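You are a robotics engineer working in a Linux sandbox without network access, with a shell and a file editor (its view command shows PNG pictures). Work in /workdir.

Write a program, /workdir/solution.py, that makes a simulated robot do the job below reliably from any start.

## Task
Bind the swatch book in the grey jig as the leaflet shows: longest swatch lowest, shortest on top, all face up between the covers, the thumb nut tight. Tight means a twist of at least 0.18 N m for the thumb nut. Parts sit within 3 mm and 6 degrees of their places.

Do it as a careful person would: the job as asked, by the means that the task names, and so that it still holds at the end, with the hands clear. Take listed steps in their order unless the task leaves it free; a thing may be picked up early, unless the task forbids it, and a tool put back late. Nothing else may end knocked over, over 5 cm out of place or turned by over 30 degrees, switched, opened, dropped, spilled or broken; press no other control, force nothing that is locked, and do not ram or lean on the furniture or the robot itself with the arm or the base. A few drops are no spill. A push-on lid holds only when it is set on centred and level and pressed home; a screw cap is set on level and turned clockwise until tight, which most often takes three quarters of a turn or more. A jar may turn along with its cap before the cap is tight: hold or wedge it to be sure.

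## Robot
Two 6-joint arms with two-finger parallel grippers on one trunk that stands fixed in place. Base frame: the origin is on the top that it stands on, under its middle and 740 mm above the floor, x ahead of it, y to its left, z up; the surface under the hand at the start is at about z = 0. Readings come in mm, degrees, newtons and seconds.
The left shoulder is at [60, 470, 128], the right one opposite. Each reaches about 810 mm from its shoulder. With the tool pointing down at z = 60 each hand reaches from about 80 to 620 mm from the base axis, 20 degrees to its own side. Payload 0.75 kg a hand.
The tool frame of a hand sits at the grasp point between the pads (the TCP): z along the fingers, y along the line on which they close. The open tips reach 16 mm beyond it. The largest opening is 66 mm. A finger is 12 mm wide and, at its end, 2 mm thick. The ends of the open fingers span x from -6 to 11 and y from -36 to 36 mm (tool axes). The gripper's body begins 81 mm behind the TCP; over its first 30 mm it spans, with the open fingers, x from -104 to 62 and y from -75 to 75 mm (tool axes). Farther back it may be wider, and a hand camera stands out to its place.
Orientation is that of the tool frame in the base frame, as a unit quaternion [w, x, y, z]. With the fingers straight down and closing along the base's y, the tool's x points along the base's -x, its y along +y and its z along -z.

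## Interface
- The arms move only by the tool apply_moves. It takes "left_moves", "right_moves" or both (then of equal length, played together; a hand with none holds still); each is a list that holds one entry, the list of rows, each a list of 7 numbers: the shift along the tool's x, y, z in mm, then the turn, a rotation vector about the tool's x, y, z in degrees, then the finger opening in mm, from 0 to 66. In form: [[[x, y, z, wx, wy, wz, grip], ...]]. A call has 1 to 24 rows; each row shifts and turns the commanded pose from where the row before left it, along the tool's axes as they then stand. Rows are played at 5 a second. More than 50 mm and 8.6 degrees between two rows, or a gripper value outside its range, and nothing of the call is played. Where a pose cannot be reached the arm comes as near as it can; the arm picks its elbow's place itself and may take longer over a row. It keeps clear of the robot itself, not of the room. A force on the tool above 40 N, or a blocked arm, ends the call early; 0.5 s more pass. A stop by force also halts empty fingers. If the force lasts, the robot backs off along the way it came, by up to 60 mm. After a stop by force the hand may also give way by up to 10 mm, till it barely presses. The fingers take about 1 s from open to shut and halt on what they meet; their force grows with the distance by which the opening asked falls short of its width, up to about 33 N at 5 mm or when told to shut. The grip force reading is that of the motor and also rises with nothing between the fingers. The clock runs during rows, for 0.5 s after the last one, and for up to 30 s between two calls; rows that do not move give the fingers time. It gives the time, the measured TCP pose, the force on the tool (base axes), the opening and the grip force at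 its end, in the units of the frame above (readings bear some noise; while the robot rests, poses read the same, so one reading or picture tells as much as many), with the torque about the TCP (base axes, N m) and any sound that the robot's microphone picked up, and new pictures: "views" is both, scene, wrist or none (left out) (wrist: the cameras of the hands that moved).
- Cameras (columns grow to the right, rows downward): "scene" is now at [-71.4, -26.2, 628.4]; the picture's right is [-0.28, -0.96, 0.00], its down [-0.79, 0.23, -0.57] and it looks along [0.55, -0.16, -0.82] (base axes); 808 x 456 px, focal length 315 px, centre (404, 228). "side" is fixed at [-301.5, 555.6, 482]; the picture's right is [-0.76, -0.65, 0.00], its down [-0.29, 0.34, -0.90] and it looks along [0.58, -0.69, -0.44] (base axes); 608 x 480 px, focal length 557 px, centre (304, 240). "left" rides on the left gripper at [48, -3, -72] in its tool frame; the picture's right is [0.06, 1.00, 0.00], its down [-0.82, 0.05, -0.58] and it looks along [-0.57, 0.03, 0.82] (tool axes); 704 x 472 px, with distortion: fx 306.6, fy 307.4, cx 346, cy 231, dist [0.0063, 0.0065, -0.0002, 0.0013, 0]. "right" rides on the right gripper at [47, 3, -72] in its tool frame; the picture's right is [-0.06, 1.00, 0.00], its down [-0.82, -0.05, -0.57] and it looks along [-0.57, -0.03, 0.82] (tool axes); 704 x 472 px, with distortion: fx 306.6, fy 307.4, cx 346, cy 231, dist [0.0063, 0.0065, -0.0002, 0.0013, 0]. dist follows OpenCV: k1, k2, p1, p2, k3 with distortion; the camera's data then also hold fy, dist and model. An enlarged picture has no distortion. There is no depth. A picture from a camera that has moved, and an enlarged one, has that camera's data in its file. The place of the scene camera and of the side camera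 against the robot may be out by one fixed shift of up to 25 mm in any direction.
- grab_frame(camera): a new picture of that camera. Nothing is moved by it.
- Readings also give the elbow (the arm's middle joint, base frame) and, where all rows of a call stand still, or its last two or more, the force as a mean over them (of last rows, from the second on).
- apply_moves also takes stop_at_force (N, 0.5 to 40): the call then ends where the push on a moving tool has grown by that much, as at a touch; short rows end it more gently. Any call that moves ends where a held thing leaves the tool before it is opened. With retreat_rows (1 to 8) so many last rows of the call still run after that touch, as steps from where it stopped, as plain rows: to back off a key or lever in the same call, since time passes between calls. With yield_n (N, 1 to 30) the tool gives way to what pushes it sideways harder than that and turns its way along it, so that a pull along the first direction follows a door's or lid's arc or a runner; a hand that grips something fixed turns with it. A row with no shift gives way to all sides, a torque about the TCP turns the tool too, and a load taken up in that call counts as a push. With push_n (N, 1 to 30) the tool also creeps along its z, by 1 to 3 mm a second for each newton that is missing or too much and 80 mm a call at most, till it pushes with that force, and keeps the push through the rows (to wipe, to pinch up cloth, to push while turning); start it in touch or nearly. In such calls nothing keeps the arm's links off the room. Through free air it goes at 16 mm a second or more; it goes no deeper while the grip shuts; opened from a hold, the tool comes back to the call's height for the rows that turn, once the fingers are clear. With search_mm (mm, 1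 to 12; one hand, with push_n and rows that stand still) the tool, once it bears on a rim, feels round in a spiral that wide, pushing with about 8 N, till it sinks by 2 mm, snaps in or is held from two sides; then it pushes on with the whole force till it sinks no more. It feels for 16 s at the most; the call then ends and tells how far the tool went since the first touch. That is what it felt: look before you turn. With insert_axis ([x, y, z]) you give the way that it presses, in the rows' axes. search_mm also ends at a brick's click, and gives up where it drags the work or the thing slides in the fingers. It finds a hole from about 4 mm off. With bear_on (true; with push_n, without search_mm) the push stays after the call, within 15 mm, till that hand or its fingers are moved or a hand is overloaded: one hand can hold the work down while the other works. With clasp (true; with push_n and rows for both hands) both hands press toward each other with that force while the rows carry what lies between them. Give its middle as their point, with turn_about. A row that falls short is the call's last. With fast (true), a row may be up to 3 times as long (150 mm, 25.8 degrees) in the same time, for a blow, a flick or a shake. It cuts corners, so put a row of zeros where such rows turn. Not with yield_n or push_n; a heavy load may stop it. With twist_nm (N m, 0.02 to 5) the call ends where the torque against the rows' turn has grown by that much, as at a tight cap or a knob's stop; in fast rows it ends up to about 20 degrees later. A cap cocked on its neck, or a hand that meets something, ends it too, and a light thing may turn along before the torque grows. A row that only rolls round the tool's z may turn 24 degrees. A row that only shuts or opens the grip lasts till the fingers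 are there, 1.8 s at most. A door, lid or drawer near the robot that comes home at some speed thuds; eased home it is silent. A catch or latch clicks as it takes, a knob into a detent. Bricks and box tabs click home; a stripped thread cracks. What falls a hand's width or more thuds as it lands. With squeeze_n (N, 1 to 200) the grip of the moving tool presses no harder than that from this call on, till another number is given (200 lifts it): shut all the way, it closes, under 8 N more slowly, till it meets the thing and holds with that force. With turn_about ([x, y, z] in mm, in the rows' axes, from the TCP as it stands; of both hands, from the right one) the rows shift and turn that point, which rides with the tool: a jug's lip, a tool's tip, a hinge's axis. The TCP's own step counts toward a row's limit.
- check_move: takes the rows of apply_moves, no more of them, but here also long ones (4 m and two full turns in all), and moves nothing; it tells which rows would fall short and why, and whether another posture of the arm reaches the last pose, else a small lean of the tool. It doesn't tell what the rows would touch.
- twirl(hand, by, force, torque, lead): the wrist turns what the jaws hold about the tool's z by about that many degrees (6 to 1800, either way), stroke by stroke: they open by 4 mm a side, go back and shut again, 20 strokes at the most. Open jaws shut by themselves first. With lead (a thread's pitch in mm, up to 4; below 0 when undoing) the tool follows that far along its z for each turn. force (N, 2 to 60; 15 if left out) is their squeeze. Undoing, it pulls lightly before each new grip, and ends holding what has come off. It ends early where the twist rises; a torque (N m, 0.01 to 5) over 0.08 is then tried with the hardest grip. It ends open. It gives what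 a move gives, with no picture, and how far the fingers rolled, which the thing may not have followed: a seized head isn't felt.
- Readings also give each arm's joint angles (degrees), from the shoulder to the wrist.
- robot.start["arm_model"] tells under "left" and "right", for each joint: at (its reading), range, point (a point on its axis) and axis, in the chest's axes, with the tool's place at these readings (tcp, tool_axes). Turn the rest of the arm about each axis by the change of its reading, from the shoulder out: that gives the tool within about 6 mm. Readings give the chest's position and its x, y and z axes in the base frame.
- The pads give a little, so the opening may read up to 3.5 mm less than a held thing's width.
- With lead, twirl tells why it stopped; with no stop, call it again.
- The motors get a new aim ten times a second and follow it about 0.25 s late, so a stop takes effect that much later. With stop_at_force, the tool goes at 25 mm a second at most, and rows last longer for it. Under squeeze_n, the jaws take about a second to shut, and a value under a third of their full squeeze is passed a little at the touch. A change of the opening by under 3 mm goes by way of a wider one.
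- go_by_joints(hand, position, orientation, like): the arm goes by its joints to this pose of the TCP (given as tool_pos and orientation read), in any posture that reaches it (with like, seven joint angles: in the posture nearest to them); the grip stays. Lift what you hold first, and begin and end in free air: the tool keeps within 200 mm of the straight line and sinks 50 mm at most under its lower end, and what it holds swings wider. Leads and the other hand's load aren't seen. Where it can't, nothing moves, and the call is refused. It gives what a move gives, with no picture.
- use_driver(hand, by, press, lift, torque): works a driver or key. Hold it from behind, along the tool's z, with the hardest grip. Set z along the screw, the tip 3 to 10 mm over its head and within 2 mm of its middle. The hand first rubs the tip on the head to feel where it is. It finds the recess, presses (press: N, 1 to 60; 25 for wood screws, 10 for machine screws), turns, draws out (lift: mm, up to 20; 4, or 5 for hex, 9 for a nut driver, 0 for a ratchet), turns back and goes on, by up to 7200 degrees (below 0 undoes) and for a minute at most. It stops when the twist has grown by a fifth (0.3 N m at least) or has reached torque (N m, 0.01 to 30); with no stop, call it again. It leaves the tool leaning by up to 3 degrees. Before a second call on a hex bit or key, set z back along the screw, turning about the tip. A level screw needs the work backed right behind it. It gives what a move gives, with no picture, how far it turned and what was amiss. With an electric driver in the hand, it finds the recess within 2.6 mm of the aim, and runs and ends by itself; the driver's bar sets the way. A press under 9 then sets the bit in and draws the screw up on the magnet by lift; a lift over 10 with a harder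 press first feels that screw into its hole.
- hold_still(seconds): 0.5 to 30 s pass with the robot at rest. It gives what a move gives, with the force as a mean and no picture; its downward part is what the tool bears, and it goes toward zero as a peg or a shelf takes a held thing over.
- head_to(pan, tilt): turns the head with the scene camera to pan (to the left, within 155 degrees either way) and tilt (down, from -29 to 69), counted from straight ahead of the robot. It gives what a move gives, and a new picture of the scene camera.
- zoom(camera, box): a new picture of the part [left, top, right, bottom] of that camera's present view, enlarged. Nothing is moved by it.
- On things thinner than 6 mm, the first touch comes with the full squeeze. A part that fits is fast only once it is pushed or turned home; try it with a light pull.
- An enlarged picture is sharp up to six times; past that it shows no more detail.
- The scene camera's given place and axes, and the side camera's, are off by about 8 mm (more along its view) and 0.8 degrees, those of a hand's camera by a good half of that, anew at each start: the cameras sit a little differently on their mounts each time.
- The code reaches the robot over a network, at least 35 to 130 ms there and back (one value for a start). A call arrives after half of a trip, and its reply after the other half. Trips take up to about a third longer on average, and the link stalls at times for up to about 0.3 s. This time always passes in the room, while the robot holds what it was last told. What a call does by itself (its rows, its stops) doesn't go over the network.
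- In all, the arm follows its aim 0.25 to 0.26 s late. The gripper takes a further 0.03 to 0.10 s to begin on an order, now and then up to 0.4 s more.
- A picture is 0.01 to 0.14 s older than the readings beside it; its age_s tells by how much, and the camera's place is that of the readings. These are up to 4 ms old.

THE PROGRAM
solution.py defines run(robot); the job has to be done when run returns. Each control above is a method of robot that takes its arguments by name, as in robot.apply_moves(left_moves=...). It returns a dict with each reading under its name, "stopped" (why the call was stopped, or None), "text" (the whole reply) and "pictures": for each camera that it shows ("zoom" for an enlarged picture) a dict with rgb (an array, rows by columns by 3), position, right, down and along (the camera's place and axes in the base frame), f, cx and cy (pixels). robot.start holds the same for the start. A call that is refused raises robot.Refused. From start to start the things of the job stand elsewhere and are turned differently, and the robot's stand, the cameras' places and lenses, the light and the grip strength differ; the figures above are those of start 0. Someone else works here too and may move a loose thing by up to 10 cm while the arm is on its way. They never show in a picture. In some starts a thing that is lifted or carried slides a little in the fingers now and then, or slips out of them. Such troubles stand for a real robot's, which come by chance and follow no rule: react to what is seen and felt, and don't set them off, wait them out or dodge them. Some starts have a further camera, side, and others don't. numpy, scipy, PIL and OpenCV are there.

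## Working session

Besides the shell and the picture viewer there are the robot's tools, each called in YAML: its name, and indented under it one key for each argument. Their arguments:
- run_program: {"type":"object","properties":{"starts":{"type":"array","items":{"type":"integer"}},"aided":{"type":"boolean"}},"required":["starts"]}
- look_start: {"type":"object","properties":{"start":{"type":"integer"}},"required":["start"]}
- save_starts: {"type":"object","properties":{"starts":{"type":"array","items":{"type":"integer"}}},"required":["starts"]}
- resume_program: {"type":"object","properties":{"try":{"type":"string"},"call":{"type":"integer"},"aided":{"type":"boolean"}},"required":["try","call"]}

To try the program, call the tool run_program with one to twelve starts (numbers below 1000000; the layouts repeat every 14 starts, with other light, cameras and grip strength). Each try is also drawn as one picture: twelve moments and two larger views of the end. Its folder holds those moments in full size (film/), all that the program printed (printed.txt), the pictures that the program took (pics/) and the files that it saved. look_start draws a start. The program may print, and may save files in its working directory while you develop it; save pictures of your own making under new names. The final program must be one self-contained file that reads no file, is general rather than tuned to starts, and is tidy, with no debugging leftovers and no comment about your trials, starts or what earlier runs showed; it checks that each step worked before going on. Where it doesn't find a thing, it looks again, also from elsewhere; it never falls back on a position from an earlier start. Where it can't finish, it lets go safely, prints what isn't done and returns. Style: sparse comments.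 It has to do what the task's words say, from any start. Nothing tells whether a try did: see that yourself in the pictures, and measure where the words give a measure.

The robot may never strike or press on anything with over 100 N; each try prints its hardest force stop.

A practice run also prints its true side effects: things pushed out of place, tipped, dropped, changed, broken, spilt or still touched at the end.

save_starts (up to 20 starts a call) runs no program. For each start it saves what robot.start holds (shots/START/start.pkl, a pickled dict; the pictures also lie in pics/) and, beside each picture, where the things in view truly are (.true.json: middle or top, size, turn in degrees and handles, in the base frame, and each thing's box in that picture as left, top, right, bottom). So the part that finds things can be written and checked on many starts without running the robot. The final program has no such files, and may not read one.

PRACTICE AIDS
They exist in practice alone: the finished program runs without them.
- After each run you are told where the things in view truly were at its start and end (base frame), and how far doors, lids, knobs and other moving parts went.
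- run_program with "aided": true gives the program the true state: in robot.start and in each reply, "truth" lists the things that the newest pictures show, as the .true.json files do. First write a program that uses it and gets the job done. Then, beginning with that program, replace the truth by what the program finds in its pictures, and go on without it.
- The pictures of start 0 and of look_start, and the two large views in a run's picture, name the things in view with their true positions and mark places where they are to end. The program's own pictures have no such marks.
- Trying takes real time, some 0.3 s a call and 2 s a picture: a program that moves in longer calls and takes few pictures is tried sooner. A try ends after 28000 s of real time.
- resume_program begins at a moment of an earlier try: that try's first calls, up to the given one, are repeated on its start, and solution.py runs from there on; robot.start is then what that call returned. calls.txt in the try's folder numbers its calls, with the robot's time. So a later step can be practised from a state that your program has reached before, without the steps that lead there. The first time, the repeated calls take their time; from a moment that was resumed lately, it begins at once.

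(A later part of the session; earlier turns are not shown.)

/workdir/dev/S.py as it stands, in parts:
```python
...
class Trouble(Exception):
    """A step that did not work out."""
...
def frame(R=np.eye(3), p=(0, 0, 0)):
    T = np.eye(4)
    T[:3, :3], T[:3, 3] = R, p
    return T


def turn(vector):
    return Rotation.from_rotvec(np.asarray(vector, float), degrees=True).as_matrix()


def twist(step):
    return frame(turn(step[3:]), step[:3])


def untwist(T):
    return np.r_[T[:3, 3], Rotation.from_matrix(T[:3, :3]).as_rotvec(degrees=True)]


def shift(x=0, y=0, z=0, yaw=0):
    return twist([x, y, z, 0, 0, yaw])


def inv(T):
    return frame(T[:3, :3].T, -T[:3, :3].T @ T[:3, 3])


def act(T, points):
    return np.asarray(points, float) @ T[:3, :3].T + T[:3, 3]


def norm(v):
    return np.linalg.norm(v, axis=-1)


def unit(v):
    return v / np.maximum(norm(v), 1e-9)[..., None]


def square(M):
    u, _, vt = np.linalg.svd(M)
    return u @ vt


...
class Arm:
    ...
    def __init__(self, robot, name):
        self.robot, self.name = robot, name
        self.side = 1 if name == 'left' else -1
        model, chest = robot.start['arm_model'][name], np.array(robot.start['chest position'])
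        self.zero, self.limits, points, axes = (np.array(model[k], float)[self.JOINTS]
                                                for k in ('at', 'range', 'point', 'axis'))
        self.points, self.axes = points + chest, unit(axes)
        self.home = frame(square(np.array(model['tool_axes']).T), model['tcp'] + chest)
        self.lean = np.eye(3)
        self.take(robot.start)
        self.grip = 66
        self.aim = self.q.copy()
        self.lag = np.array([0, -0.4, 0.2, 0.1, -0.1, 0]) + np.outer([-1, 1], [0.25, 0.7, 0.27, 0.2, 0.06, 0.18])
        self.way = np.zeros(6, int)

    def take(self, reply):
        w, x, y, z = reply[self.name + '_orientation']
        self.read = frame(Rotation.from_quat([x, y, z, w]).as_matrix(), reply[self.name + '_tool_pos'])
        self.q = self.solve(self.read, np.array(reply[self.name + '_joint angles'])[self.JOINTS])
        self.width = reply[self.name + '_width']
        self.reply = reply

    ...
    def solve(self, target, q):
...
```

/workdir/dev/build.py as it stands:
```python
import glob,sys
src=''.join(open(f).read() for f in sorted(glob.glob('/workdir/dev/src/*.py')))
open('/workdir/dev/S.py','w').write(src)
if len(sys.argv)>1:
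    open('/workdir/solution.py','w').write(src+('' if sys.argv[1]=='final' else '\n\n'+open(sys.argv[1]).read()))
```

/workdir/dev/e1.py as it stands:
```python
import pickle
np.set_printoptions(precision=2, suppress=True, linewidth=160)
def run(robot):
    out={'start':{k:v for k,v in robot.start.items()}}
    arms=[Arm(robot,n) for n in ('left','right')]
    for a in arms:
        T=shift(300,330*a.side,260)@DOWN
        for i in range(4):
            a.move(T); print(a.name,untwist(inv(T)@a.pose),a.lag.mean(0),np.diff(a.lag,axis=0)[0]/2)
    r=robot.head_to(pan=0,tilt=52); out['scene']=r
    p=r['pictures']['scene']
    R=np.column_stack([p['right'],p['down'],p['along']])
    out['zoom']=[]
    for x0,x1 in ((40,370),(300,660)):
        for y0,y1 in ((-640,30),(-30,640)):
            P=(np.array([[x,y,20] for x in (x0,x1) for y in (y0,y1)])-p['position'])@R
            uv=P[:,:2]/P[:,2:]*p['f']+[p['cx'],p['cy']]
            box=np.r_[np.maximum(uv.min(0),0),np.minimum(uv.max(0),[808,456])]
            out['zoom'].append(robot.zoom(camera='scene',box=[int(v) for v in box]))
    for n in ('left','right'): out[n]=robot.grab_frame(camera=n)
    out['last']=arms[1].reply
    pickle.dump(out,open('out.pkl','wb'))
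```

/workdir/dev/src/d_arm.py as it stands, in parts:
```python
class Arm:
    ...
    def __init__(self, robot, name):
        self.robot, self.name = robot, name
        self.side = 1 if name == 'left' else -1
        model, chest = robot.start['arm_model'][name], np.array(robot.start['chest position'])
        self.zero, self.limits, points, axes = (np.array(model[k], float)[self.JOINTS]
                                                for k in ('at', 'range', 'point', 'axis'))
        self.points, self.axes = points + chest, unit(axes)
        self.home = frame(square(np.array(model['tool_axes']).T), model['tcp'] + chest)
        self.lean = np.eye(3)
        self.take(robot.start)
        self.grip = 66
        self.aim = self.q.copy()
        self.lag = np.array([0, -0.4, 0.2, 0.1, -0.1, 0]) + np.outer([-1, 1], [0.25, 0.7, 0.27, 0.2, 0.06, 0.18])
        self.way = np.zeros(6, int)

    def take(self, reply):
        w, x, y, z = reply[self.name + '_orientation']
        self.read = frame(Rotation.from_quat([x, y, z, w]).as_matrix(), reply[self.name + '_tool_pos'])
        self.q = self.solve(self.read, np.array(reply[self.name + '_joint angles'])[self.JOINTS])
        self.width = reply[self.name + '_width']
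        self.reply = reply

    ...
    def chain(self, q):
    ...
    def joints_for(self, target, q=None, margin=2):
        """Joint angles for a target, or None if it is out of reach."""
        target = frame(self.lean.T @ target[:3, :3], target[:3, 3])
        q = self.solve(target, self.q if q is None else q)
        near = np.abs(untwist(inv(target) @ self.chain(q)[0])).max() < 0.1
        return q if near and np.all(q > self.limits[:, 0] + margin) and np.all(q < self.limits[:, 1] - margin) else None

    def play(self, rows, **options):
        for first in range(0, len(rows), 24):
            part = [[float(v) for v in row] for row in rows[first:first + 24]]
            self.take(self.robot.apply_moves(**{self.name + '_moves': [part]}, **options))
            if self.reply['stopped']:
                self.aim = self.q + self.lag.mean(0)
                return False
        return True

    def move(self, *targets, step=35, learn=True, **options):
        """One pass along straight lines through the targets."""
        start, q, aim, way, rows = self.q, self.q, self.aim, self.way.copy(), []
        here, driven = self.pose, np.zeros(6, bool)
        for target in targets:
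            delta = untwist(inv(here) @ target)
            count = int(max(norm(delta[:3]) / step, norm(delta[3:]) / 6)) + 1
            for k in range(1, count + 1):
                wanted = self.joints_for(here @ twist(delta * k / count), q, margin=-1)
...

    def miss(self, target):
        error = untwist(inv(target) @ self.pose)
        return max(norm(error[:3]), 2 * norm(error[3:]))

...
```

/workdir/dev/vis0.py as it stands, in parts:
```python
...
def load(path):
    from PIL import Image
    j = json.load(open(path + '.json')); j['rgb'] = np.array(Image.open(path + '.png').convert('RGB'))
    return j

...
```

run_program:
  starts: [4]
  aided: true

```text
start 4: the program ran to its end; ended at 82 s after 73 calls; force stops 0; side effects: none; picture: runs/009_start4/film.png
truly, at the start (base frame, mm): back cover middle [409.0, 121.0, 43.0], turned 4.0 degrees; grey swatch middle [244.0, -279.0, 18.0], turned -93.0 degrees; blue swatch middle [206.0, 235.0, 18.0], turned -67.0 degrees; green swatch middle [276.0, 80.0, 18.0], turned -67.0 degrees; yellow swatch middle [255.0, -450.0, 18.0], turned -93.0 degrees; orange swatch middle [190.0, 320.0, 18.0], turned -67.0 degrees; pink swatch middle [278.0, -195.0, 18.0], turned -93.0 degrees; purple swatch middle [276.0, -365.0, 18.0], turned -93.0 degrees; white swatch middle [271.0, 170.0, 18.0], turned -67.0 degrees; front cover middle [453.0, -240.0, 19.0], turned -170.0 degrees; thumb nut middle [468.0, -334.0, 8.0], turned -98.0 degrees; card rest middle [409.0, 121.0, 8.0], turned 4.0 degrees; card rest middle [242.0, -321.0, 8.0], turned -93.0 degrees; card rest middle [222.0, 196.0, 8.0], turned -67.0 degrees; card rest middle [453.0, -240.0, 8.0], turned -170.0 degrees; leaflet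 middle [640.0, 11.0, 133.0], turned -89.0 degrees
truly, at the end (base frame, mm): back cover middle [409.0, 121.0, 43.0], turned 4.0 degrees; grey swatch middle [244.0, -279.0, 18.0], turned -93.0 degrees; blue swatch middle [206.0, 235.0, 18.0], turned -67.0 degrees; green swatch middle [276.0, 80.0, 18.0], turned -67.0 degrees; yellow swatch middle [255.0, -450.0, 18.0], turned -93.0 degrees; orange swatch middle [190.0, 320.0, 18.0], turned -67.0 degrees; pink swatch middle [278.0, -195.0, 18.0], turned -93.0 degrees; purple swatch middle [276.0, -365.0, 18.0], turned -93.0 degrees; white swatch middle [271.0, 170.0, 18.0], turned -67.0 degrees; front cover middle [453.0, -240.0, 19.0], turned -170.0 degrees; thumb nut middle [468.0, -334.0, 8.0], turned -98.0 degrees; card rest middle [409.0, 121.0, 8.0], turned 4.0 degrees; card rest middle [222.0, 196.0, 8.0], turned -67.0 degrees; card rest middle [242.0, -321.0, 8.0], turned -93.0 degrees; leaflet middle [640.0, 11.0, 133.0], turned -89.0 degrees; card rest middle [453.0, -240.0, 8.0], turned -170.0 degrees
```

```bash
cd /workdir; python3 - <<'E'
import pickle,numpy as np
np.set_printoptions(precision=2,suppress=True,linewidth=200)
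o=pickle.load(open('runs/009_start4/out.pkl','rb'))
last=None
for k,v in o.items():
    v=np.array(v)
    if last is not None: print(k); print((v[:,:9]-last[:9]).T[[0,1,2,3,4,5,7]])
    last=v[-1]
E
```

```text
z.3
[[-0.1  -0.2  -0.5  -0.6  -0.7  -0.4  -0.4  -0.4  -0.4  -0.4  -0.5  -0.5 ]
 [ 0.    0.1   0.3   0.4   0.4   0.3   0.2   0.3   0.2   0.1   0.2   0.2 ]
 [-0.3  -0.5  -2.7  -2.9  -3.1  -3.5  -3.7  -3.9  -4.2  -4.4  -5.3  -5.5 ]
 [ 0.01  0.01  0.01  0.04  0.05  0.03  0.03  0.03  0.01  0.02  0.04  0.04]
 [-0.01 -0.05  0.01  0.07  0.06  0.12  0.15  0.12  0.05  0.08  0.14  0.14]
 [ 0.08  0.19  0.5   0.43  0.5   0.45  0.45  0.53  0.71  0.7   0.77  0.81]
 [-0.07 -0.14 -0.35 -0.25 -0.3  -0.32 -0.34 -0.4  -0.61 -0.62 -0.65 -0.69]]
z.3x10
[[  0.3   -0.3   -0.3   -0.2 ]
 [ -0.2    0.2    0.5    0.4 ]
 [ -2.    -5.6  -10.3  -12.5 ]
 [ -0.04   0.02   0.    -0.02]
 [  0.    -0.05  -0.07  -0.09]
 [  0.37   1.16   2.09   2.55]
 [ -0.48  -1.11  -2.02  -2.56]]
z2
[[ -0.3   -0.1   -0.2    0.1   -0.4   -0.3   -0.2   -0.2   -0.2    0.1 ]
 [  0.3    0.1    0.2   -0.3    0.2    0.3    0.4   -0.1    0.4   -0.4 ]
 [ -1.8   -3.9   -5.8   -6.3   -8.6  -10.5  -12.4  -13.2  -16.   -17.8 ]
 [  0.03   0.     0.01   0.04   0.06   0.05   0.03   0.06   0.01   0.04]
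 [  0.01   0.03   0.03   0.14   0.01   0.04   0.08   0.21   0.09   0.21]
 [  0.33   0.7    1.06   0.96   1.63   1.93   2.23   2.16   2.91   3.04]
 [ -0.24  -0.72  -1.09  -1.16  -1.7   -2.03  -2.37  -2.42  -3.16  -3.56]]
hold
[[-0.1  -0.1  -0.4  -0.4 ]
 [ 0.1   0.1   0.2   0.3 ]
 [-0.3  -0.5  -0.3  -0.6 ]
 [ 0.    0.03  0.05  0.01]
 [-0.03  0.07  0.    0.04]
 [ 0.1  -0.02  0.06  0.05]
 [-0.08  0.05  0.04  0.07]]
cycle
[[ 0.2   0.   -0.1  -0.1   0.   -0.1   0.4   0.4  -0.1   0.   -0.5  -0.2   0.4   0.3 ]
 [ 0.   -0.2   0.   -0.4  -0.5  -0.6  -1.   -0.7   0.3  -0.1   0.6   0.3  -0.3  -0.1 ]
 [-0.2   0.    0.1   0.1   0.4  -0.5   1.7   1.   -1.4  -0.1  -2.1  -1.1   0.3   0.2 ]
 [-0.02  0.01 -0.01 -0.01  0.03  0.04 -0.   -0.02 -0.02 -0.01 -0.04 -0.05 -0.06 -0.04]
 [ 0.03  0.04  0.12  0.12  0.1   0.13  0.13  0.09  0.1   0.16  0.06  0.13  0.16  0.19]
 [-0.02 -0.08 -0.24 -0.24 -0.25 -0.14 -0.57 -0.35  0.09 -0.27  0.3  -0.02 -0.34 -0.38]
 [-0.01  0.04  0.27  0.17  0.15  0.01  0.33  0.16 -0.03  0.26 -0.14  0.1   0.24  0.34]]
prey
[[ -3.1 ]
 [ 14.9 ]
 [-12.5 ]
 [ -0.56]
 [ -1.98]
 [  5.92]
 [ -2.72]]
y.3
[[-0.1  -0.1   0.1   0.1   0.4   0.4   0.7   0.7   0.8   0.3   0.3   0.3 ]
 [ 0.2   0.3   0.5   0.6   0.7   0.8   1.8   2.    2.1   3.4   3.5   3.6 ]
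 [ 0.    0.1   0.1   0.4   0.3   0.4  -0.4  -0.3  -0.2   0.1   0.2   0.3 ]
 [-0.   -0.01 -0.04 -0.04 -0.08 -0.08 -0.17 -0.18 -0.19 -0.22 -0.23 -0.23]
 [-0.05 -0.07 -0.09 -0.12 -0.1  -0.13 -0.25 -0.3  -0.31 -0.63 -0.66 -0.68]
 [ 0.09  0.11  0.14  0.14  0.12  0.15  0.52  0.58  0.58  1.09  1.11  1.14]
 [-0.04 -0.04 -0.05 -0.02 -0.02 -0.02 -0.27 -0.29 -0.28 -0.46 -0.46 -0.46]]
y1
[[ 0.2   0.3   0.3   0.2   0.2   0.    0.4   0.1   0.2   0.2   0.5  -0.2 ]
 [ 1.    1.2   2.6   2.9   4.    5.2   6.4   7.1   8.3   8.5   9.8  11.3 ]
 [ 0.3   0.4   0.1   0.3   0.    0.2   0.3   0.5   0.3   0.4   0.3   0.4 ]
 [-0.08 -0.1  -0.18 -0.19 -0.29 -0.3  -0.43 -0.45 -0.56 -0.58 -0.66 -0.68]
 [-0.18 -0.21 -0.47 -0.55 -0.7  -1.   -1.26 -1.43 -1.59 -1.63 -1.76 -2.12]
 [ 0.26  0.3   0.8   0.9   1.22  1.71  2.13  2.4   2.71  2.76  3.    3.61]
 [-0.08 -0.08 -0.33 -0.35 -0.46 -0.71 -0.98 -1.07 -1.16 -1.18 -1.2  -1.44]]
```

```bash
cd /workdir; python3 - <<'E'
s=open('dev/src/d_arm.py').read()
a=s.index("        self.lag = np.array"); b=s.index("    def take")
s=s[:a]+"        self.sag = np.zeros(6)\n\n"+s[b:]
s=s.replace("self.aim = self.q + self.lag.mean(0)","self.aim = self.q + self.sag")
a=s.index("    def move("); b=s.index("    def miss")
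s=s[:a]+'''    def friction(self, target):
        """How far each joint trails its aim while it moves; the shoulder's share grows with the reach."""
        reach = norm(target[:2, 3] - self.points[0, :2])
        return np.array([0.24, np.interp(reach, [270, 540], [0.38, 0.78]), 0.38, 0.16, 0.09, 0.18])

    def move(self, *targets, step=35, learn=True, **options):
        """One pass along straight lines through the targets. False if it was stopped."""
        q, aim, here, rows = self.q, self.aim, self.pose, []
        for target in targets:
            delta = untwist(inv(here) @ target)
            count = int(1.5 * max(norm(delta[:3]) / step, norm(delta[3:]) / 7)) + 1 + (norm(delta[:3]) > 4)
            drag = np.zeros(6)
            for share in np.sin(np.linspace(0, np.pi / 2, count + 1)[1:]):
                wanted = self.joints_for(here @ twist(delta * share), q, margin=-1)
                if wanted is None:
                    raise Trouble('the %s hand cannot reach there' % self.name)
                moving = np.abs(wanted - q) > 0.035
                drag = np.where(moving, np.sign(wanted - q) * self.friction(target), drag)
                q = np.where(moving, wanted, q)
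                last, aim = aim, np.clip(q + self.sag + drag, self.limits[:, 0] + 0.5, self.limits[:, 1] - 0.5)
                row = untwist(inv(self.chain(last)[0]) @ self.chain(aim)[0])
                pieces = int(max(norm(row[:3]) / 49, norm(row[3:]) / 8.4)) + 1
                marks = [twist(row * i / pieces) for i in range(pieces + 1)]
                rows += [[*untwist(inv(a) @ b), self.grip] for a, b in zip(marks, marks[1:])]
            here = target
        self.aim, gain = aim, 1.0 if norm(delta[:3]) > 30 else 0.7
        if not self.play(rows + [[0] * 6 + [self.grip]], **options):
            return False
        if learn:
            self.sag += gain * np.where(drag != 0, q - self.q, 0)
        return True

'''+s[b:]
open('dev/src/d_arm.py','w').write(s)
s=open('dev/e1.py').read()
s=s.replace("for i in range(4):\n            a.move(T); print(a.name,untwist(inv(T)@a.pose),a.lag.mean(0),np.diff(a.lag,axis=0)[0]/2)","e=[]\n        for i in range(5):\n            a.move(T); e.append(norm(untwist(inv(T)@a.pose)[:3]))\n        print(np.array(e))")
open('dev/e1.py','w').write(s)
E
python3 dev/build.py dev/e1.py; python3 -c "import solution"
```

```text
(no output)
```

run_program:
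  starts: [0]

```text
start 0: the program ran to its end; ended at 16 s after 17 calls; force stops 0; side effects: none; picture: runs/010_start0/film.png
truly, at the start (base frame, mm): back cover middle [427.0, 163.0, 43.0], turned 20.0 degrees; grey swatch middle [246.0, -333.0, 18.0], turned -70.0 degrees; blue swatch middle [192.0, 181.0, 18.0], turned -65.0 degrees; green swatch middle [270.0, 30.0, 18.0], turned -65.0 degrees; yellow swatch middle [320.0, -488.0, 18.0], turned -70.0 degrees; orange swatch middle [172.0, 266.0, 18.0], turned -65.0 degrees; pink swatch middle [246.0, -243.0, 18.0], turned -70.0 degrees; purple swatch middle [308.0, -401.0, 18.0], turned -70.0 degrees; white swatch middle [261.0, 120.0, 18.0], turned -65.0 degrees; front cover middle [468.0, -219.0, 19.0], turned -153.0 degrees; thumb nut middle [431.0, -394.0, 8.0], turned -93.0 degrees; card rest middle [427.0, 163.0, 8.0], turned 20.0 degrees; card rest middle [210.0, 143.0, 8.0], turned -65.0 degrees; leaflet middle [631.0, -7.0, 133.0], turned -90.0 degrees; card rest middle [260.0, -373.0, 8.0], turned -70.0 degrees; card rest middle [468.0, -219.0, 8.0], turned -153.0 degrees
truly, at the end (base frame, mm): back cover middle [427.0, 163.0, 43.0], turned 20.0 degrees; grey swatch middle [246.0, -333.0, 18.0], turned -70.0 degrees; blue swatch middle [192.0, 181.0, 18.0], turned -65.0 degrees; green swatch middle [270.0, 30.0, 18.0], turned -65.0 degrees; yellow swatch middle [320.0, -488.0, 18.0], turned -70.0 degrees; orange swatch middle [172.0, 266.0, 18.0], turned -65.0 degrees; pink swatch middle [246.0, -243.0, 18.0], turned -70.0 degrees; purple swatch middle [308.0, -401.0, 18.0], turned -70.0 degrees; white swatch middle [261.0, 120.0, 18.0], turned -65.0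 degrees; front cover middle [468.0, -219.0, 19.0], turned -153.0 degrees; thumb nut middle [431.0, -394.0, 8.0], turned -93.0 degrees; card rest middle [260.0, -373.0, 8.0], turned -70.0 degrees; rolled sock middle [322.0, 435.0, 22.0], turned -23.0 degrees; rolled sock middle [250.0, 435.0, 22.0], turned -90.0 degrees; rolled sock middle [394.0, 435.0, 22.0], turned 44.0 degrees; rolled face cloth middle [322.0, 510.0, 29.0], turned 178.0 degrees
[1.46 1.71 1.08 0.68 0.71]
[1.8  1.16 1.36 0.33 0.55]
```

```bash
cd /workdir/dev/src && cat > b_vision.py <<'E'


class Shot:
    """A picture, its camera, and the pixels that are known to show something in the way."""

    def __init__(self, picture, pose=None):
        axes = np.column_stack([picture['right'], picture['down'], picture['along']])
        self.pose = frame(square(axes), picture['position']) if pose is None else pose
        self.rgb = picture['rgb'].astype(np.float32)
        self.f = np.array([picture['f'], picture.get('fy', picture['f'])])
        self.centre = np.array([picture['cx'], picture['cy']]) - 0.5
        self.dist = picture.get('dist', [0] * 5)
        self.clear = np.zeros(self.rgb.shape[:2], np.uint8)
        self.clear[3:-3, 3:-3] = 1

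    def project(self, points):
        """Pixels of points given in the camera's frame."""
        depth = np.maximum(points[..., 2], 1e-2)
        x, y = np.clip(points[..., 0] / depth, -4, 4), np.clip(points[..., 1] / depth, -4, 4)
        k1, k2, p1, p2, _ = self.dist
        r2 = x * x + y * y
        k = 1 + r2 * (k1 + r2 * k2)
        return np.stack([x * k + 2 * p1 * x * y + p2 * (r2 + 2 * x * x),
                         y * k + 2 * p2 * x * y + p1 * (r2 + 2 * y * y)], -1) * self.f + self.centre

    def pixels(self, T, points):
        return self.project(act(inv(self.pose) @ T, points))

    def hide(self, T, points, margin=3):
        hull = cv2.convexHull(np.round(self.pixels(T, points)).astype(np.int32))
        cv2.fillConvexPoly(self.clear, hull, 0)
        cv2.polylines(self.clear, [hull], True, 0, 2 * margin + 1)

    def shows(self, uv):
        return sample(self.clear, uv, cv2.INTER_NEAREST) > 0

    def colour(self, T, points):
        uv = self.pixels(T, points)
        uv = uv[self.shows(uv)]
        return np.median(sample(self.rgb, uv), axis=0) if len(uv) else np.zeros(3)


def sample(image, uv, method=cv2.INTER_LINEAR):
    grid = uv.reshape(len(uv), -1, 2).astype(np.float32)
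    return cv2.remap(image, grid, None, method).reshape(uv.shape[:-1] + image.shape[2:])


# A shape maps the eye's place to points on its outline, their tangents and the part each belongs to.
# Outlines run anticlockwise round the material.

def trace(corners, spacing):
    """Evenly spaced points and tangents along a polyline."""
    corners = np.asarray(corners, float)
    legs = np.diff(corners, axis=0)
    marks = np.r_[0, np.cumsum(norm(legs))]
    count = max(int(marks[-1] / spacing), 1)
    run = (np.arange(count) + 0.5) * marks[-1] / count
    leg = np.searchsorted(marks, run) - 1
    return corners[leg] + unit(legs[leg]) * (run - marks[leg])[:, None], unit(legs[leg])


def block(xs, ys, zs):
    return np.array([[x, y, z] for x in xs for y in ys for z in zs], float)


def circle(radius, z, count=32):
    angle = np.arange(count) * 2 * np.pi / count
    return np.c_[radius * np.cos(angle), radius * np.sin(angle), np.full(count, z)]


def silhouette(solids, eye, spacing):
    """The outline of a union of convex solids seen from above."""
    def flat(points):
        return ((points[:, :2] - eye[:2]) / np.maximum(eye[2] - points[:, 2:], 1)).astype(np.float32)

    hulls = [s[cv2.convexHull(flat(s), returnPoints=False)[:, 0]] for s in solids]
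    pieces = []
    for index, hull in enumerate(hulls):
        points, tangents = trace(np.vstack([hull, hull[:1]]), spacing)
        free = np.ones(len(points), bool)
        for other in hulls[:index] + hulls[index + 1:]:
            free &= [cv2.pointPolygonTest(flat(other), tuple(map(float, p)), True) < -0.005 for p in flat(points)]
        pieces.append((points[free], tangents[free], np.full(free.sum(), index)))
    return tuple(np.concatenate(column) for column in zip(*pieces))


class Outline:
    """A shape at a pose as one shot sees it, with how its edges move when the pose changes."""

    def __init__(self, shot, T, shape):
        self.to_camera = inv(shot.pose) @ T
        self.points, tangents, self.parts = shape(inv(self.to_camera)[:3, 3])
        self.uv = shot.pixels(T, self.points)
        self.along = unit(shot.pixels(T, self.points + 0.1 * tangents) - self.uv)
        self.out = np.c_[-self.along[:, 1], self.along[:, 0]]
        self.scale = shot.f[0] / np.maximum(act(self.to_camera, self.points)[:, 2], 20)
        self.slopes = np.stack([((shot.pixels(T @ twist(0.05 * e), self.points) - self.uv) * self.out).sum(1) / 0.05
                                for e in np.eye(6)], 1)
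        self.seen = shot.shows(self.uv)


def contrast(shot, outline, steps, gap, image):
    """For each change of pose: how well the outline parts one even colour from its surroundings."""
    turned = np.einsum('hij,pj->hpi', turn(steps[:, 3:]), outline.points, optimize=True) + steps[:, None, :3]
    uv = shot.project(act(outline.to_camera, turned))
    reach = outline.out * (gap * outline.scale)[:, None]
    seen = shot.shows(uv - reach) & shot.shows(uv + reach)
    inside, outside = sample(image, uv - reach), sample(image, uv + reach)
    own = (inside * seen[..., None]).sum(1, keepdims=True) / (seen.sum(1)[:, None, None] + 1e-3)
    near, far = norm(inside - own.astype(np.float32)), norm(outside - own.astype(np.float32))
    merit = far / (far + 20) - near / (near + 20)
    return (merit * seen).sum(1) / (seen.sum(1) + 0.15 * seen.shape[1])


def search(shot, T, shape, spread, gaps=(5, 4, 3, 2, 1.4, 1), count=2500):
    """Evolves poses round T toward the best contrast. Returns the best one and its contrast."""
    rng, spread = np.random.default_rng(0), np.array(spread, float) + 1e-3
    outline = Outline(shot, T, shape)
    rows = outline.slopes[outline.seen] / outline.scale[outline.seen, None]
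    if len(rows) < 10:
        return T, 0.0
    steps = rng.normal(size=(2 * count, 6)) * spread
    for gap in gaps:
        image = cv2.GaussianBlur(shot.rgb, (0, 0), 0.35 * gap * np.median(outline.scale[outline.seen]))
        merit = contrast(shot, outline, steps, gap, image)
        order = np.argsort(0.004 * ((steps / spread) ** 2).sum(1) - merit)[:50]
        best, score = steps[order], merit[order[0]]
        scatter = np.linalg.inv(rows.T @ rows / len(rows) / (0.25 * gap) ** 2 + np.diag(4 / spread ** 2))
        steps = np.vstack([best, best[rng.integers(50, size=count)] + rng.multivariate_normal([0] * 6, scatter, count)])
    return T @ twist(best[0]), score


def edge_offsets(shot, outline, reach):
    """How far outward the picture's edge lies from each outline point, in pixels, and whether there is one."""
    across = np.arange(-reach - 3, reach + 3.1, 0.5)
    line = outline.uv[:, None] + across[:, None] * outline.out[:, None]
    colours = np.mean([sample(shot.rgb, line + k * outline.along[:, None]) for k in (-1.5, -0.5, 0.5, 1.5)], axis=0)
    strength = np.zeros(colours.shape[:2])
    strength[:, 2:-2] = norm(colours[:, 4:] + colours[:, 3:-1] - colours[:, 1:-3] - colours[:, :-4]) / 2
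    peak = (strength >= np.roll(strength, 1, 1)) & (strength > np.roll(strength, -1, 1)) & (np.abs(across) <= reach)
    rank = peak * np.sqrt(strength) * np.exp(-0.5 * (across / reach) ** 2)
    rows, at = np.arange(len(line)), np.clip(rank.argmax(1), 1, len(across) - 2)
    before, top, after = (strength[rows, at + k] for k in (-1, 0, 1))
    offsets = across[at] + 0.25 * (before - after) / np.minimum(before - 2 * top + after, -1e-6)
    return offsets, peak[rows, at] & (top > 7) & shot.shows(line[rows, at])


class Fit:
    """The pose that lays a shape's outline on the picture's edges, staying within about spread of a guess."""

    def __init__(self, shot, guess, shape, spread, start=None):
        stiffness = np.diag(1 / (np.array(spread, float) + 1e-3) ** 2)
        self.shot, self.pose = shot, guess if start is None else start
        for reach in (5, 3, 2):
            self.outline = outline = Outline(shot, self.pose, shape)
            offsets, found = edge_offsets(shot, outline, reach)
            J, drift, step = outline.slopes, untwist(inv(guess) @ self.pose), np.zeros(6)
            for cut in np.geomspace(reach + 1, 1.2, 6):
                weight = found * np.clip(1 - ((offsets - J @ step) / cut) ** 2, 0, 1) ** 2
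                step = np.linalg.solve(J.T @ (weight[:, None] * J) + stiffness,
                                       J.T @ (weight * offsets) - stiffness @ drift)
            self.pose = self.pose @ twist(step)
        self.offsets, self.hits = offsets - J @ step, weight > 0.1

    def support(self, *parts):
        """The share of the outline in view that has an edge under it."""
        chosen = self.outline.seen & (np.isin(self.outline.parts, parts) if parts else True)
        return (self.hits & chosen).sum() / max(chosen.sum(), 5)


def locate(shot, guess, shape, spread, **options):
    return Fit(shot, guess, shape, spread, search(shot, guess, shape, spread, **options)[0])
E
cat > c_things.py <<'E'


# Cards have their origin on the top face at the hole or post, with x toward that end.
# The jig has its origin on the table under the post's place, the nut at the middle of its top.
HALF_WIDTH, HEAD, EYELET = 27.0, 15.0, 7.0
SWATCH_LENGTHS = (176, 164, 152, 140, 128, 116, 104, 92)
POST_HEIGHT, RAIL_TOP, REST_TOP, NUT_HEIGHT, NUT_RADIUS = 50.0, 19.0, 16.0, 15.0, 12.8
SIDES, HEAD_END, TAIL_END, RING = range(4)

JIG = [block((-191, 37), (-54.6, 54.6), (0, 9.6)),
       block((-11, 23.5), (-36, 36), (9.6, 61))]
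POST = np.vstack([circle(3, 0), circle(3, POST_HEIGHT - 1.5), circle(2, POST_HEIGHT)])
NUT = np.vstack([circle(NUT_RADIUS, -NUT_HEIGHT), circle(NUT_RADIUS, -1.5), circle(NUT_RADIUS - 1.2, 0)])


class Card:
    def __init__(self, name, length, thickness, eyelet=True):
        self.name, self.length, self.thickness, self.eyelet = name, length, thickness, eyelet
        self.solid = block((HEAD - length, HEAD), (-HALF_WIDTH, HALF_WIDTH), (-thickness, 0))

    def shape(self, eye):
        points, tangents, _ = silhouette([self.solid], eye, 3)
        parts = np.where(np.abs(tangents[:, 0]) > 0.5, SIDES, np.where(points[:, 0] > 0, HEAD_END, TAIL_END))
        if not self.eyelet:
            return points, tangents, parts
        ring = circle(EYELET, 0, 28)
        return (np.vstack([points, ring]), np.vstack([tangents, np.cross(unit(ring), [0, 0, 1])]),
                np.r_[parts, [RING] * len(ring)])


def jig_shape(eye):
    return silhouette(JIG, eye, 3.5)


def post_shape(eye):
    return silhouette([POST], eye, 0.8)


def nut_shape(eye):
    return silhouette([NUT], eye, 1.2)


def finger_corners(opening, side):
    """From the back edge of a finger round its tip to its front edge, in the tool's frame."""
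    corners = np.array([[14.1, 15.7, -14], [7.9, 3.5, 15.7], [7.9, 0.1, 15.7], [-1.6, 0.1, 15.7], [-18.1, 4.7, -30]])
    return (corners + [0, opening / 2, 0]) * [1, side, 1]


def finger_shape(opening):
    traced = [trace(finger_corners(opening, side)[::-side], 1.2) for side in (1, -1)]
    points, tangents = (np.vstack(column) for column in zip(*traced))
    return lambda eye: (points, tangents, (points[:, 1] > 0).astype(int))


def hide_fingers(shot, tool, opening):
    for side in (1, -1):
        corners = finger_corners(opening, side)
        beyond = [[22, side * (opening / 2 + 34), -48], [-31, side * (opening / 2 + 7), -66], [0, side * 110, -66]]
        shot.hide(tool, np.vstack([corners, beyond]), int(shot.f[0] / 90))
E
cat > ../dbg.py <<'E'
import sys,pickle,json,glob,os,time; sys.path.insert(0,'/workdir/dev')
from S import *
np.set_printoptions(precision=2,suppress=True,linewidth=200)
def tool_of(r,n):
    w,x,y,z=r[n+'_orientation']; return frame(Rotation.from_quat([x,y,z,w]).as_matrix(),r[n+'_tool_pos'])
def overlay(fits,sc=1,crop=None,label=''):
    fits=fits if isinstance(fits,(list,tuple)) else [fits]
    sh=fits[0].shot; im=sh.rgb.copy(); im[sh.clear==0]=im[sh.clear==0]*.7+[0,0,50]
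    im=cv2.resize(im.clip(0,255).astype(np.uint8),None,fx=sc,fy=sc,interpolation=cv2.INTER_CUBIC)
    for f in fits:
        for u,h in zip(sh.pixels(f.pose,f.outline.points),f.hits):
            if np.abs(u).max()<4000: cv2.circle(im,tuple(int(round(((x+.5)*sc-.5)*16)) for x in u),16,(0,255,0) if h else (255,0,0),-1,cv2.LINE_AA,4)
    if crop: im=im[int(crop[1]*sc):int(crop[3]*sc),int(crop[0]*sc):int(crop[2]*sc)].copy()
    cv2.putText(im,label,(4,16),0,.55,(255,0,255),2)
    return im
def sheet(ims,cols,out='/workdir/pics/m.png',width=1560):
    h=max(i.shape[0] for i in ims); w=max(i.shape[1] for i in ims); rows=-(-len(ims)//cols)
    W=np.zeros((rows*h,cols*w,3),np.uint8)
    for k,i in enumerate(ims): W[k//cols*h:k//cols*h+i.shape[0],k%cols*w:k%cols*w+i.shape[1]]=i
    if W.shape[1]>width: W=cv2.resize(W,None,fx=width/W.shape[1],fy=width/W.shape[1],interpolation=cv2.INTER_AREA)
    cv2.imwrite(out,W[...,::-1])
def starts(): return sorted(map(int,os.listdir('/workdir/shots')))
def start(s): return pickle.load(open(f'/workdir/shots/{s}/start.pkl','rb'))
def truth(s):
    T={}
    for f in glob.glob(f'/workdir/shots/{s}/pics/*.true.json'):
        j=json.load(open(f)); j=j if isinstance(j,list) else j.get('things',j)
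        for t in j: T.setdefault(t['name'],t)
    return T
E
cat > ../t2.py <<'E'
from dbg import *
D=[];ims=[]
t0=time.time()
for s in starts():
    st=start(s)
    for n in ('left','right'):
        sh=Shot(st['pictures'][n]); T=tool_of(st,n)
        f=locate(sh,T,finger_shape(st[n+'_width']),[4,4,4,.5,.5,.5],gaps=(3,2,1.4,1,.6),count=1000)
        d=untwist(inv(inv(sh.pose)@T)@inv(sh.pose)@f.pose); D.append([*d,f.support(0),f.support(1),np.abs(f.offsets[f.hits]).mean()])
        hide_fingers(sh,f.pose,66)
        ims.append(overlay(f,label=f'{s}{n}'))
D=np.array(D); print(time.time()-t0,D.mean(0),D.std(0)); o=np.argsort(D[:,6:8].min(1)); print(D[o[:6]])
print(D[::2].mean(0),D[1::2].mean(0))
sheet([ims[i] for i in o[:6]],3)
E
cd /workdir; python3 dev/build.py; python3 dev/t2.py
```

```text
29.711554288864136 [ 0.27 -0.01  0.53 -0.03  0.04  0.02  0.96  0.93  0.1 ] [4.59 2.69 4.89 0.36 0.26 0.35 0.06 0.16 0.03]
[[10.87  0.64  3.07 -0.08  0.63  0.85  0.92  0.13  0.14]
 [ 0.12 -0.46  7.35  0.18  0.29  0.44  0.97  0.23  0.21]
 [ 1.83 -2.3  -0.35 -0.12  0.01 -0.33  1.    0.54  0.22]
 [-4.56  2.86  5.58 -0.13 -0.15  0.1   0.56  0.56  0.09]
 [-1.6   1.45  2.54 -0.22 -0.43 -1.37  0.94  0.63  0.16]
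 [ 6.16  2.14 -4.78  0.25  0.36  0.14  0.83  0.97  0.1 ]]
[-1.02 -0.35  1.85  0.19  0.03  0.07  0.94  0.96  0.1 ] [ 1.57  0.34 -0.8  -0.24  0.05 -0.03  0.98  0.9   0.1 ]
```

View /workdir/pics/m.png

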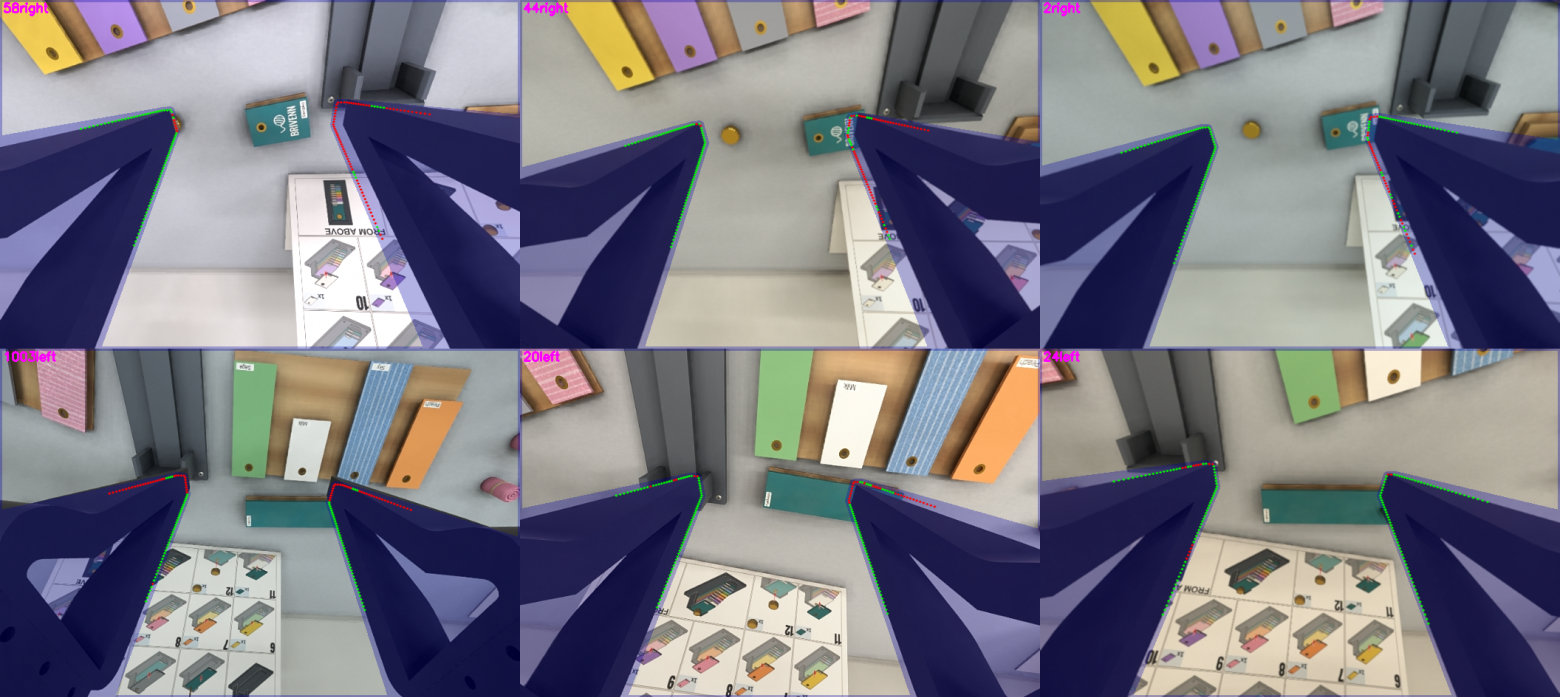

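```bash
cd /workdir; sed -i 's/\[4,4,4,.5,.5,.5\],gaps=(3,2,1.4,1,.6),count=1000/[6,4,6,.45,.45,.45],gaps=(3,2.5,2,1.5,1,.7,.5),count=2000/' dev/t2.py; python3 dev/t2.py
cat > dev/t3.py <<'E'
from dbg import *
import S
from scipy.optimize import least_squares
G=dict(bw=54.6,bx0=-191,bx1=37,bz=9.6,bb=0.5,ww=36,wx=23.5,wz=61,wf=-11,sz=61,sx=15,bwid=36)
def solids(g):
    return [block((g['bx0'],g['bx1']),(-g['bw'],g['bw']),(g['bb'],g['bz'])),block((15,g['wx']),(-g['bwid'],g['bwid']),(9.6,g['wz'])),
            block((g['wf'],g['sx']),(-g['ww'],g['ww']),(9.6,g['sz']))]
data=[]
for run in ('005_start3','005_start17'):
    for n,tag,p,R,r in pickle.load(open(f'runs/{run}/out.pkl','rb')):
        if tag=='v' or tag=='[30, 0, 0]': data.append([run+n,Shot(r['pictures'][n]),tool_of(r,n)])
L=pickle.load(open('runs/004_start3/log.pkl','rb'))
for i in range(9,23):
    if i%2==0: data.append(['005_start3left',Shot(L[i]['pictures']['zoom']),tool_of(L[i-1],'left')])
mount={}
for k,sh,T in data:
    if k not in mount:
        f=locate(sh,T,finger_shape(66),[6,4,6,.45,.45,.45],gaps=(3,2.5,2,1.5,1,.7,.5)); mount[k]=inv(T)@f.pose; print(k,untwist(mount[k]),f.support())
S.JIG[:]=solids(G)
fits=[]
for k,sh,T in data:
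    hide_fingers(sh,T@mount[k],66)
    f=locate(sh,shift(377,0,0),jig_shape,[12,12,8,2,2,2]); fits.append(f); print(k,round(sh.f[0]),untwist(f.pose),f.support(0),f.support(1,2))
pickle.dump(fits,open('runs/jigfits.pkl','wb'))
sheet([overlay(fits[i]) for i in (0,3,5,8,27,41,42,44,46)],3)
E
python3 dev/t3.py
```

```text
63.64358115196228 [ 0.34  0.05  0.34 -0.03  0.04  0.02  0.96  0.95  0.1 ] [4.68 2.71 4.82 0.35 0.25 0.28 0.06 0.08 0.03]
[[ 1.93 -2.19 -0.64 -0.12  0.03 -0.29  1.    0.53  0.22]
 [-4.64  2.85  5.06 -0.14 -0.14  0.08  0.56  0.56  0.08]
 [ 6.16  2.13 -4.78  0.25  0.35  0.14  0.83  0.97  0.1 ]
 [ 3.44 -0.36  0.95 -0.08  0.05 -0.33  0.99  0.86  0.1 ]
 [ 2.26  0.88  2.78 -0.13  0.34 -0.2   0.97  0.88  0.11]
 [ 9.19 -1.91 -4.46  0.03  0.08  0.55  1.    0.88  0.13]]
[-1.03 -0.33  1.79  0.2   0.03  0.11  0.94  0.97  0.1 ] [ 1.7   0.43 -1.11 -0.25  0.04 -0.07  0.98  0.94  0.09]
005_start3left [-2.47 -1.82  1.17  0.09 -0.35 -0.09] 0.9743589743589743
005_start3right [ 0.43  1.06 -0.65  0.15 -0.24  0.05] 0.9743589743589743
005_start17left [-8.19  3.38  5.37  0.07 -0.04 -0.21] 0.967948717948718
005_start17right [-7.28 -2.26  8.66 -0.21 -0.34  0.21] 0.967948717948718
005_start3left 307 [377.35   1.19  -3.65  -0.02   0.96   0.62] 1.0 1.0
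005_start3left 307 [378.05   1.86  -4.04   0.08   0.9    0.75] 1.0 1.0
005_start3left 307 [377.78   0.66  -3.01  -0.09   0.94   0.62] 1.0 1.0
005_start3left 307 [377.52   0.31  -2.44  -0.16   0.97   0.55] 1.0 1.0
005_start3left 307 [375.69   0.33  -3.29  -0.01   1.04   0.32] 1.0 1.0
005_start3left 307 [375.91  -0.75  -1.65  -0.18   0.86  -0.11] 1.0 1.0
005_start3left 307 [376.22   0.89  -2.17  -0.08   1.1    0.34] 1.0 1.0
005_start3left 307 [375.75  -1.43  -2.09  -0.33   0.98   0.13] 1.0 1.0
005_start3left 307 [375.48  -2.32  -1.75  -0.42   0.87  -0.08] 1.0 1.0
005_start3left 307 [374.33   2.42  -2.41  -0.06   1.25   0.49] 0.9928057553956835 1.0
005_start3right 307 [374.58 -10.88  -2.94  -0.94   2.93  -1.06] 1.0 1.0
005_start3right 307 [376.38 -11.96  -3.98  -1.13   2.78  -1.27] 1.0 1.0
005_start3right 307 [374.8   -9.79  -1.37  -0.82   2.9   -1.08] 1.0 1.0
005_start3right 307 [374.52  -8.35   0.29  -0.59   2.92  -0.92] 1.0 1.0
005_start3right 307 [370.9  -10.68  -2.26  -0.93   3.05  -0.56] 1.0 1.0
005_start3right 307 [372.46  -7.64   1.59  -0.63   2.88   0.5 ] 1.0 1.0
005_start3right 307 [372.99  -7.95   0.78  -0.56   2.82  -0.14] 1.0 1.0
005_start3right 307 [372.78  -8.1    0.53  -0.51   3.22  -0.42] 1.0 1.0
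005_start3right 307 [372.54  -8.7    1.45  -0.49   2.76   0.24] 1.0 1.0
005_start3right 307 [371.3   -9.3   -0.17  -0.41   3.31  -0.79] 1.0 0.9545454545454546
005_start17left 307 [382.5    5.61  -8.88  -0.13   1.53   0.44] 1.0 1.0
005_start17left 307 [381.68   6.22  -8.92  -0.12   1.13   0.58] 0.9851851851851852 1.0
005_start17left 307 [382.64   5.28  -7.97  -0.22   1.5    0.44] 1.0 1.0
005_start17left 307 [382.4    4.7   -7.26  -0.3    1.53   0.36] 1.0 1.0
005_start17left 307 [380.06   5.02  -8.55  -0.15   1.67   0.18] 1.0 1.0
005_start17left 307 [378.7    3.9   -8.72  -0.28   1.45  -0.18] 1.0 1.0
005_start17left 307 [377.23   6.71  -7.51  -0.39   1.33   0.18] 1.0 1.0
005_start17left 307 [381.62   0.74  -8.18  -0.25   1.51  -0.02] 1.0 1.0
005_start17left 307 [381.61  -1.91  -8.13  -0.2    1.46  -0.19] 1.0 1.0
005_start17left 307 [369.95   7.05  -7.38  -0.3    1.03   0.37] 1.0 0.9545454545454546
005_start17right 307 [381.76 -13.6  -12.46  -0.46   3.01  -1.12] 1.0 1.0
005_start17right 307 [381.78 -14.86 -13.07  -0.68   2.58  -1.35] 1.0 1.0
005_start17right 307 [382.13 -12.33 -11.19  -0.34   2.97  -1.16] 1.0 1.0
005_start17right 307 [381.58 -10.84  -9.16  -0.13   2.98  -1.01] 1.0 1.0
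005_start17right 307 [378.27 -13.12 -11.77  -0.51   3.08  -0.68] 1.0 1.0
005_start17right 307 [375.9   -9.95  -9.85  -0.23   2.82   0.31] 1.0 1.0
005_start17right 307 [379.66  -7.47  -9.87  -0.19   2.89  -0.35] 1.0 1.0
005_start17right 307 [375.88 -12.96  -9.71  -0.24   3.01  -0.55] 1.0 1.0
005_start17right 307 [378.53  -7.09  -9.54  -0.03   2.93   0.15] 1.0 1.0
005_start17right 307 [368.25 -13.95 -10.18  -0.41   2.86  -0.92] 1.0 0.8695652173913043
005_start3left 900 [376.09  -0.22  -2.89  -0.08   0.49   0.33] 1.0 1.0
005_start3left 900 [377.1   -0.86  -1.56  -0.2    0.32  -0.22] 1.0 0.9629629629629629
005_start3left 901 [377.49  -0.56  -1.81  -0.29   0.56   0.17] 1.0 0.9666666666666667
005_start3left 906 [373.93  -0.73   1.24  -0.39   0.97   1.08] 1.0 1.0
005_start3left 901 [381.21  -7.49  -0.07  -1.78  -4.2    0.64] 0.4339622641509434 0.6428571428571429
005_start3left 900 [376.18   0.51  -1.85   0.19   1.27   0.82] 1.0 0.0
005_start3left 900 [373.72   2.01   3.9   -0.77  -0.32   1.56] 0.9 0.4782608695652174
```

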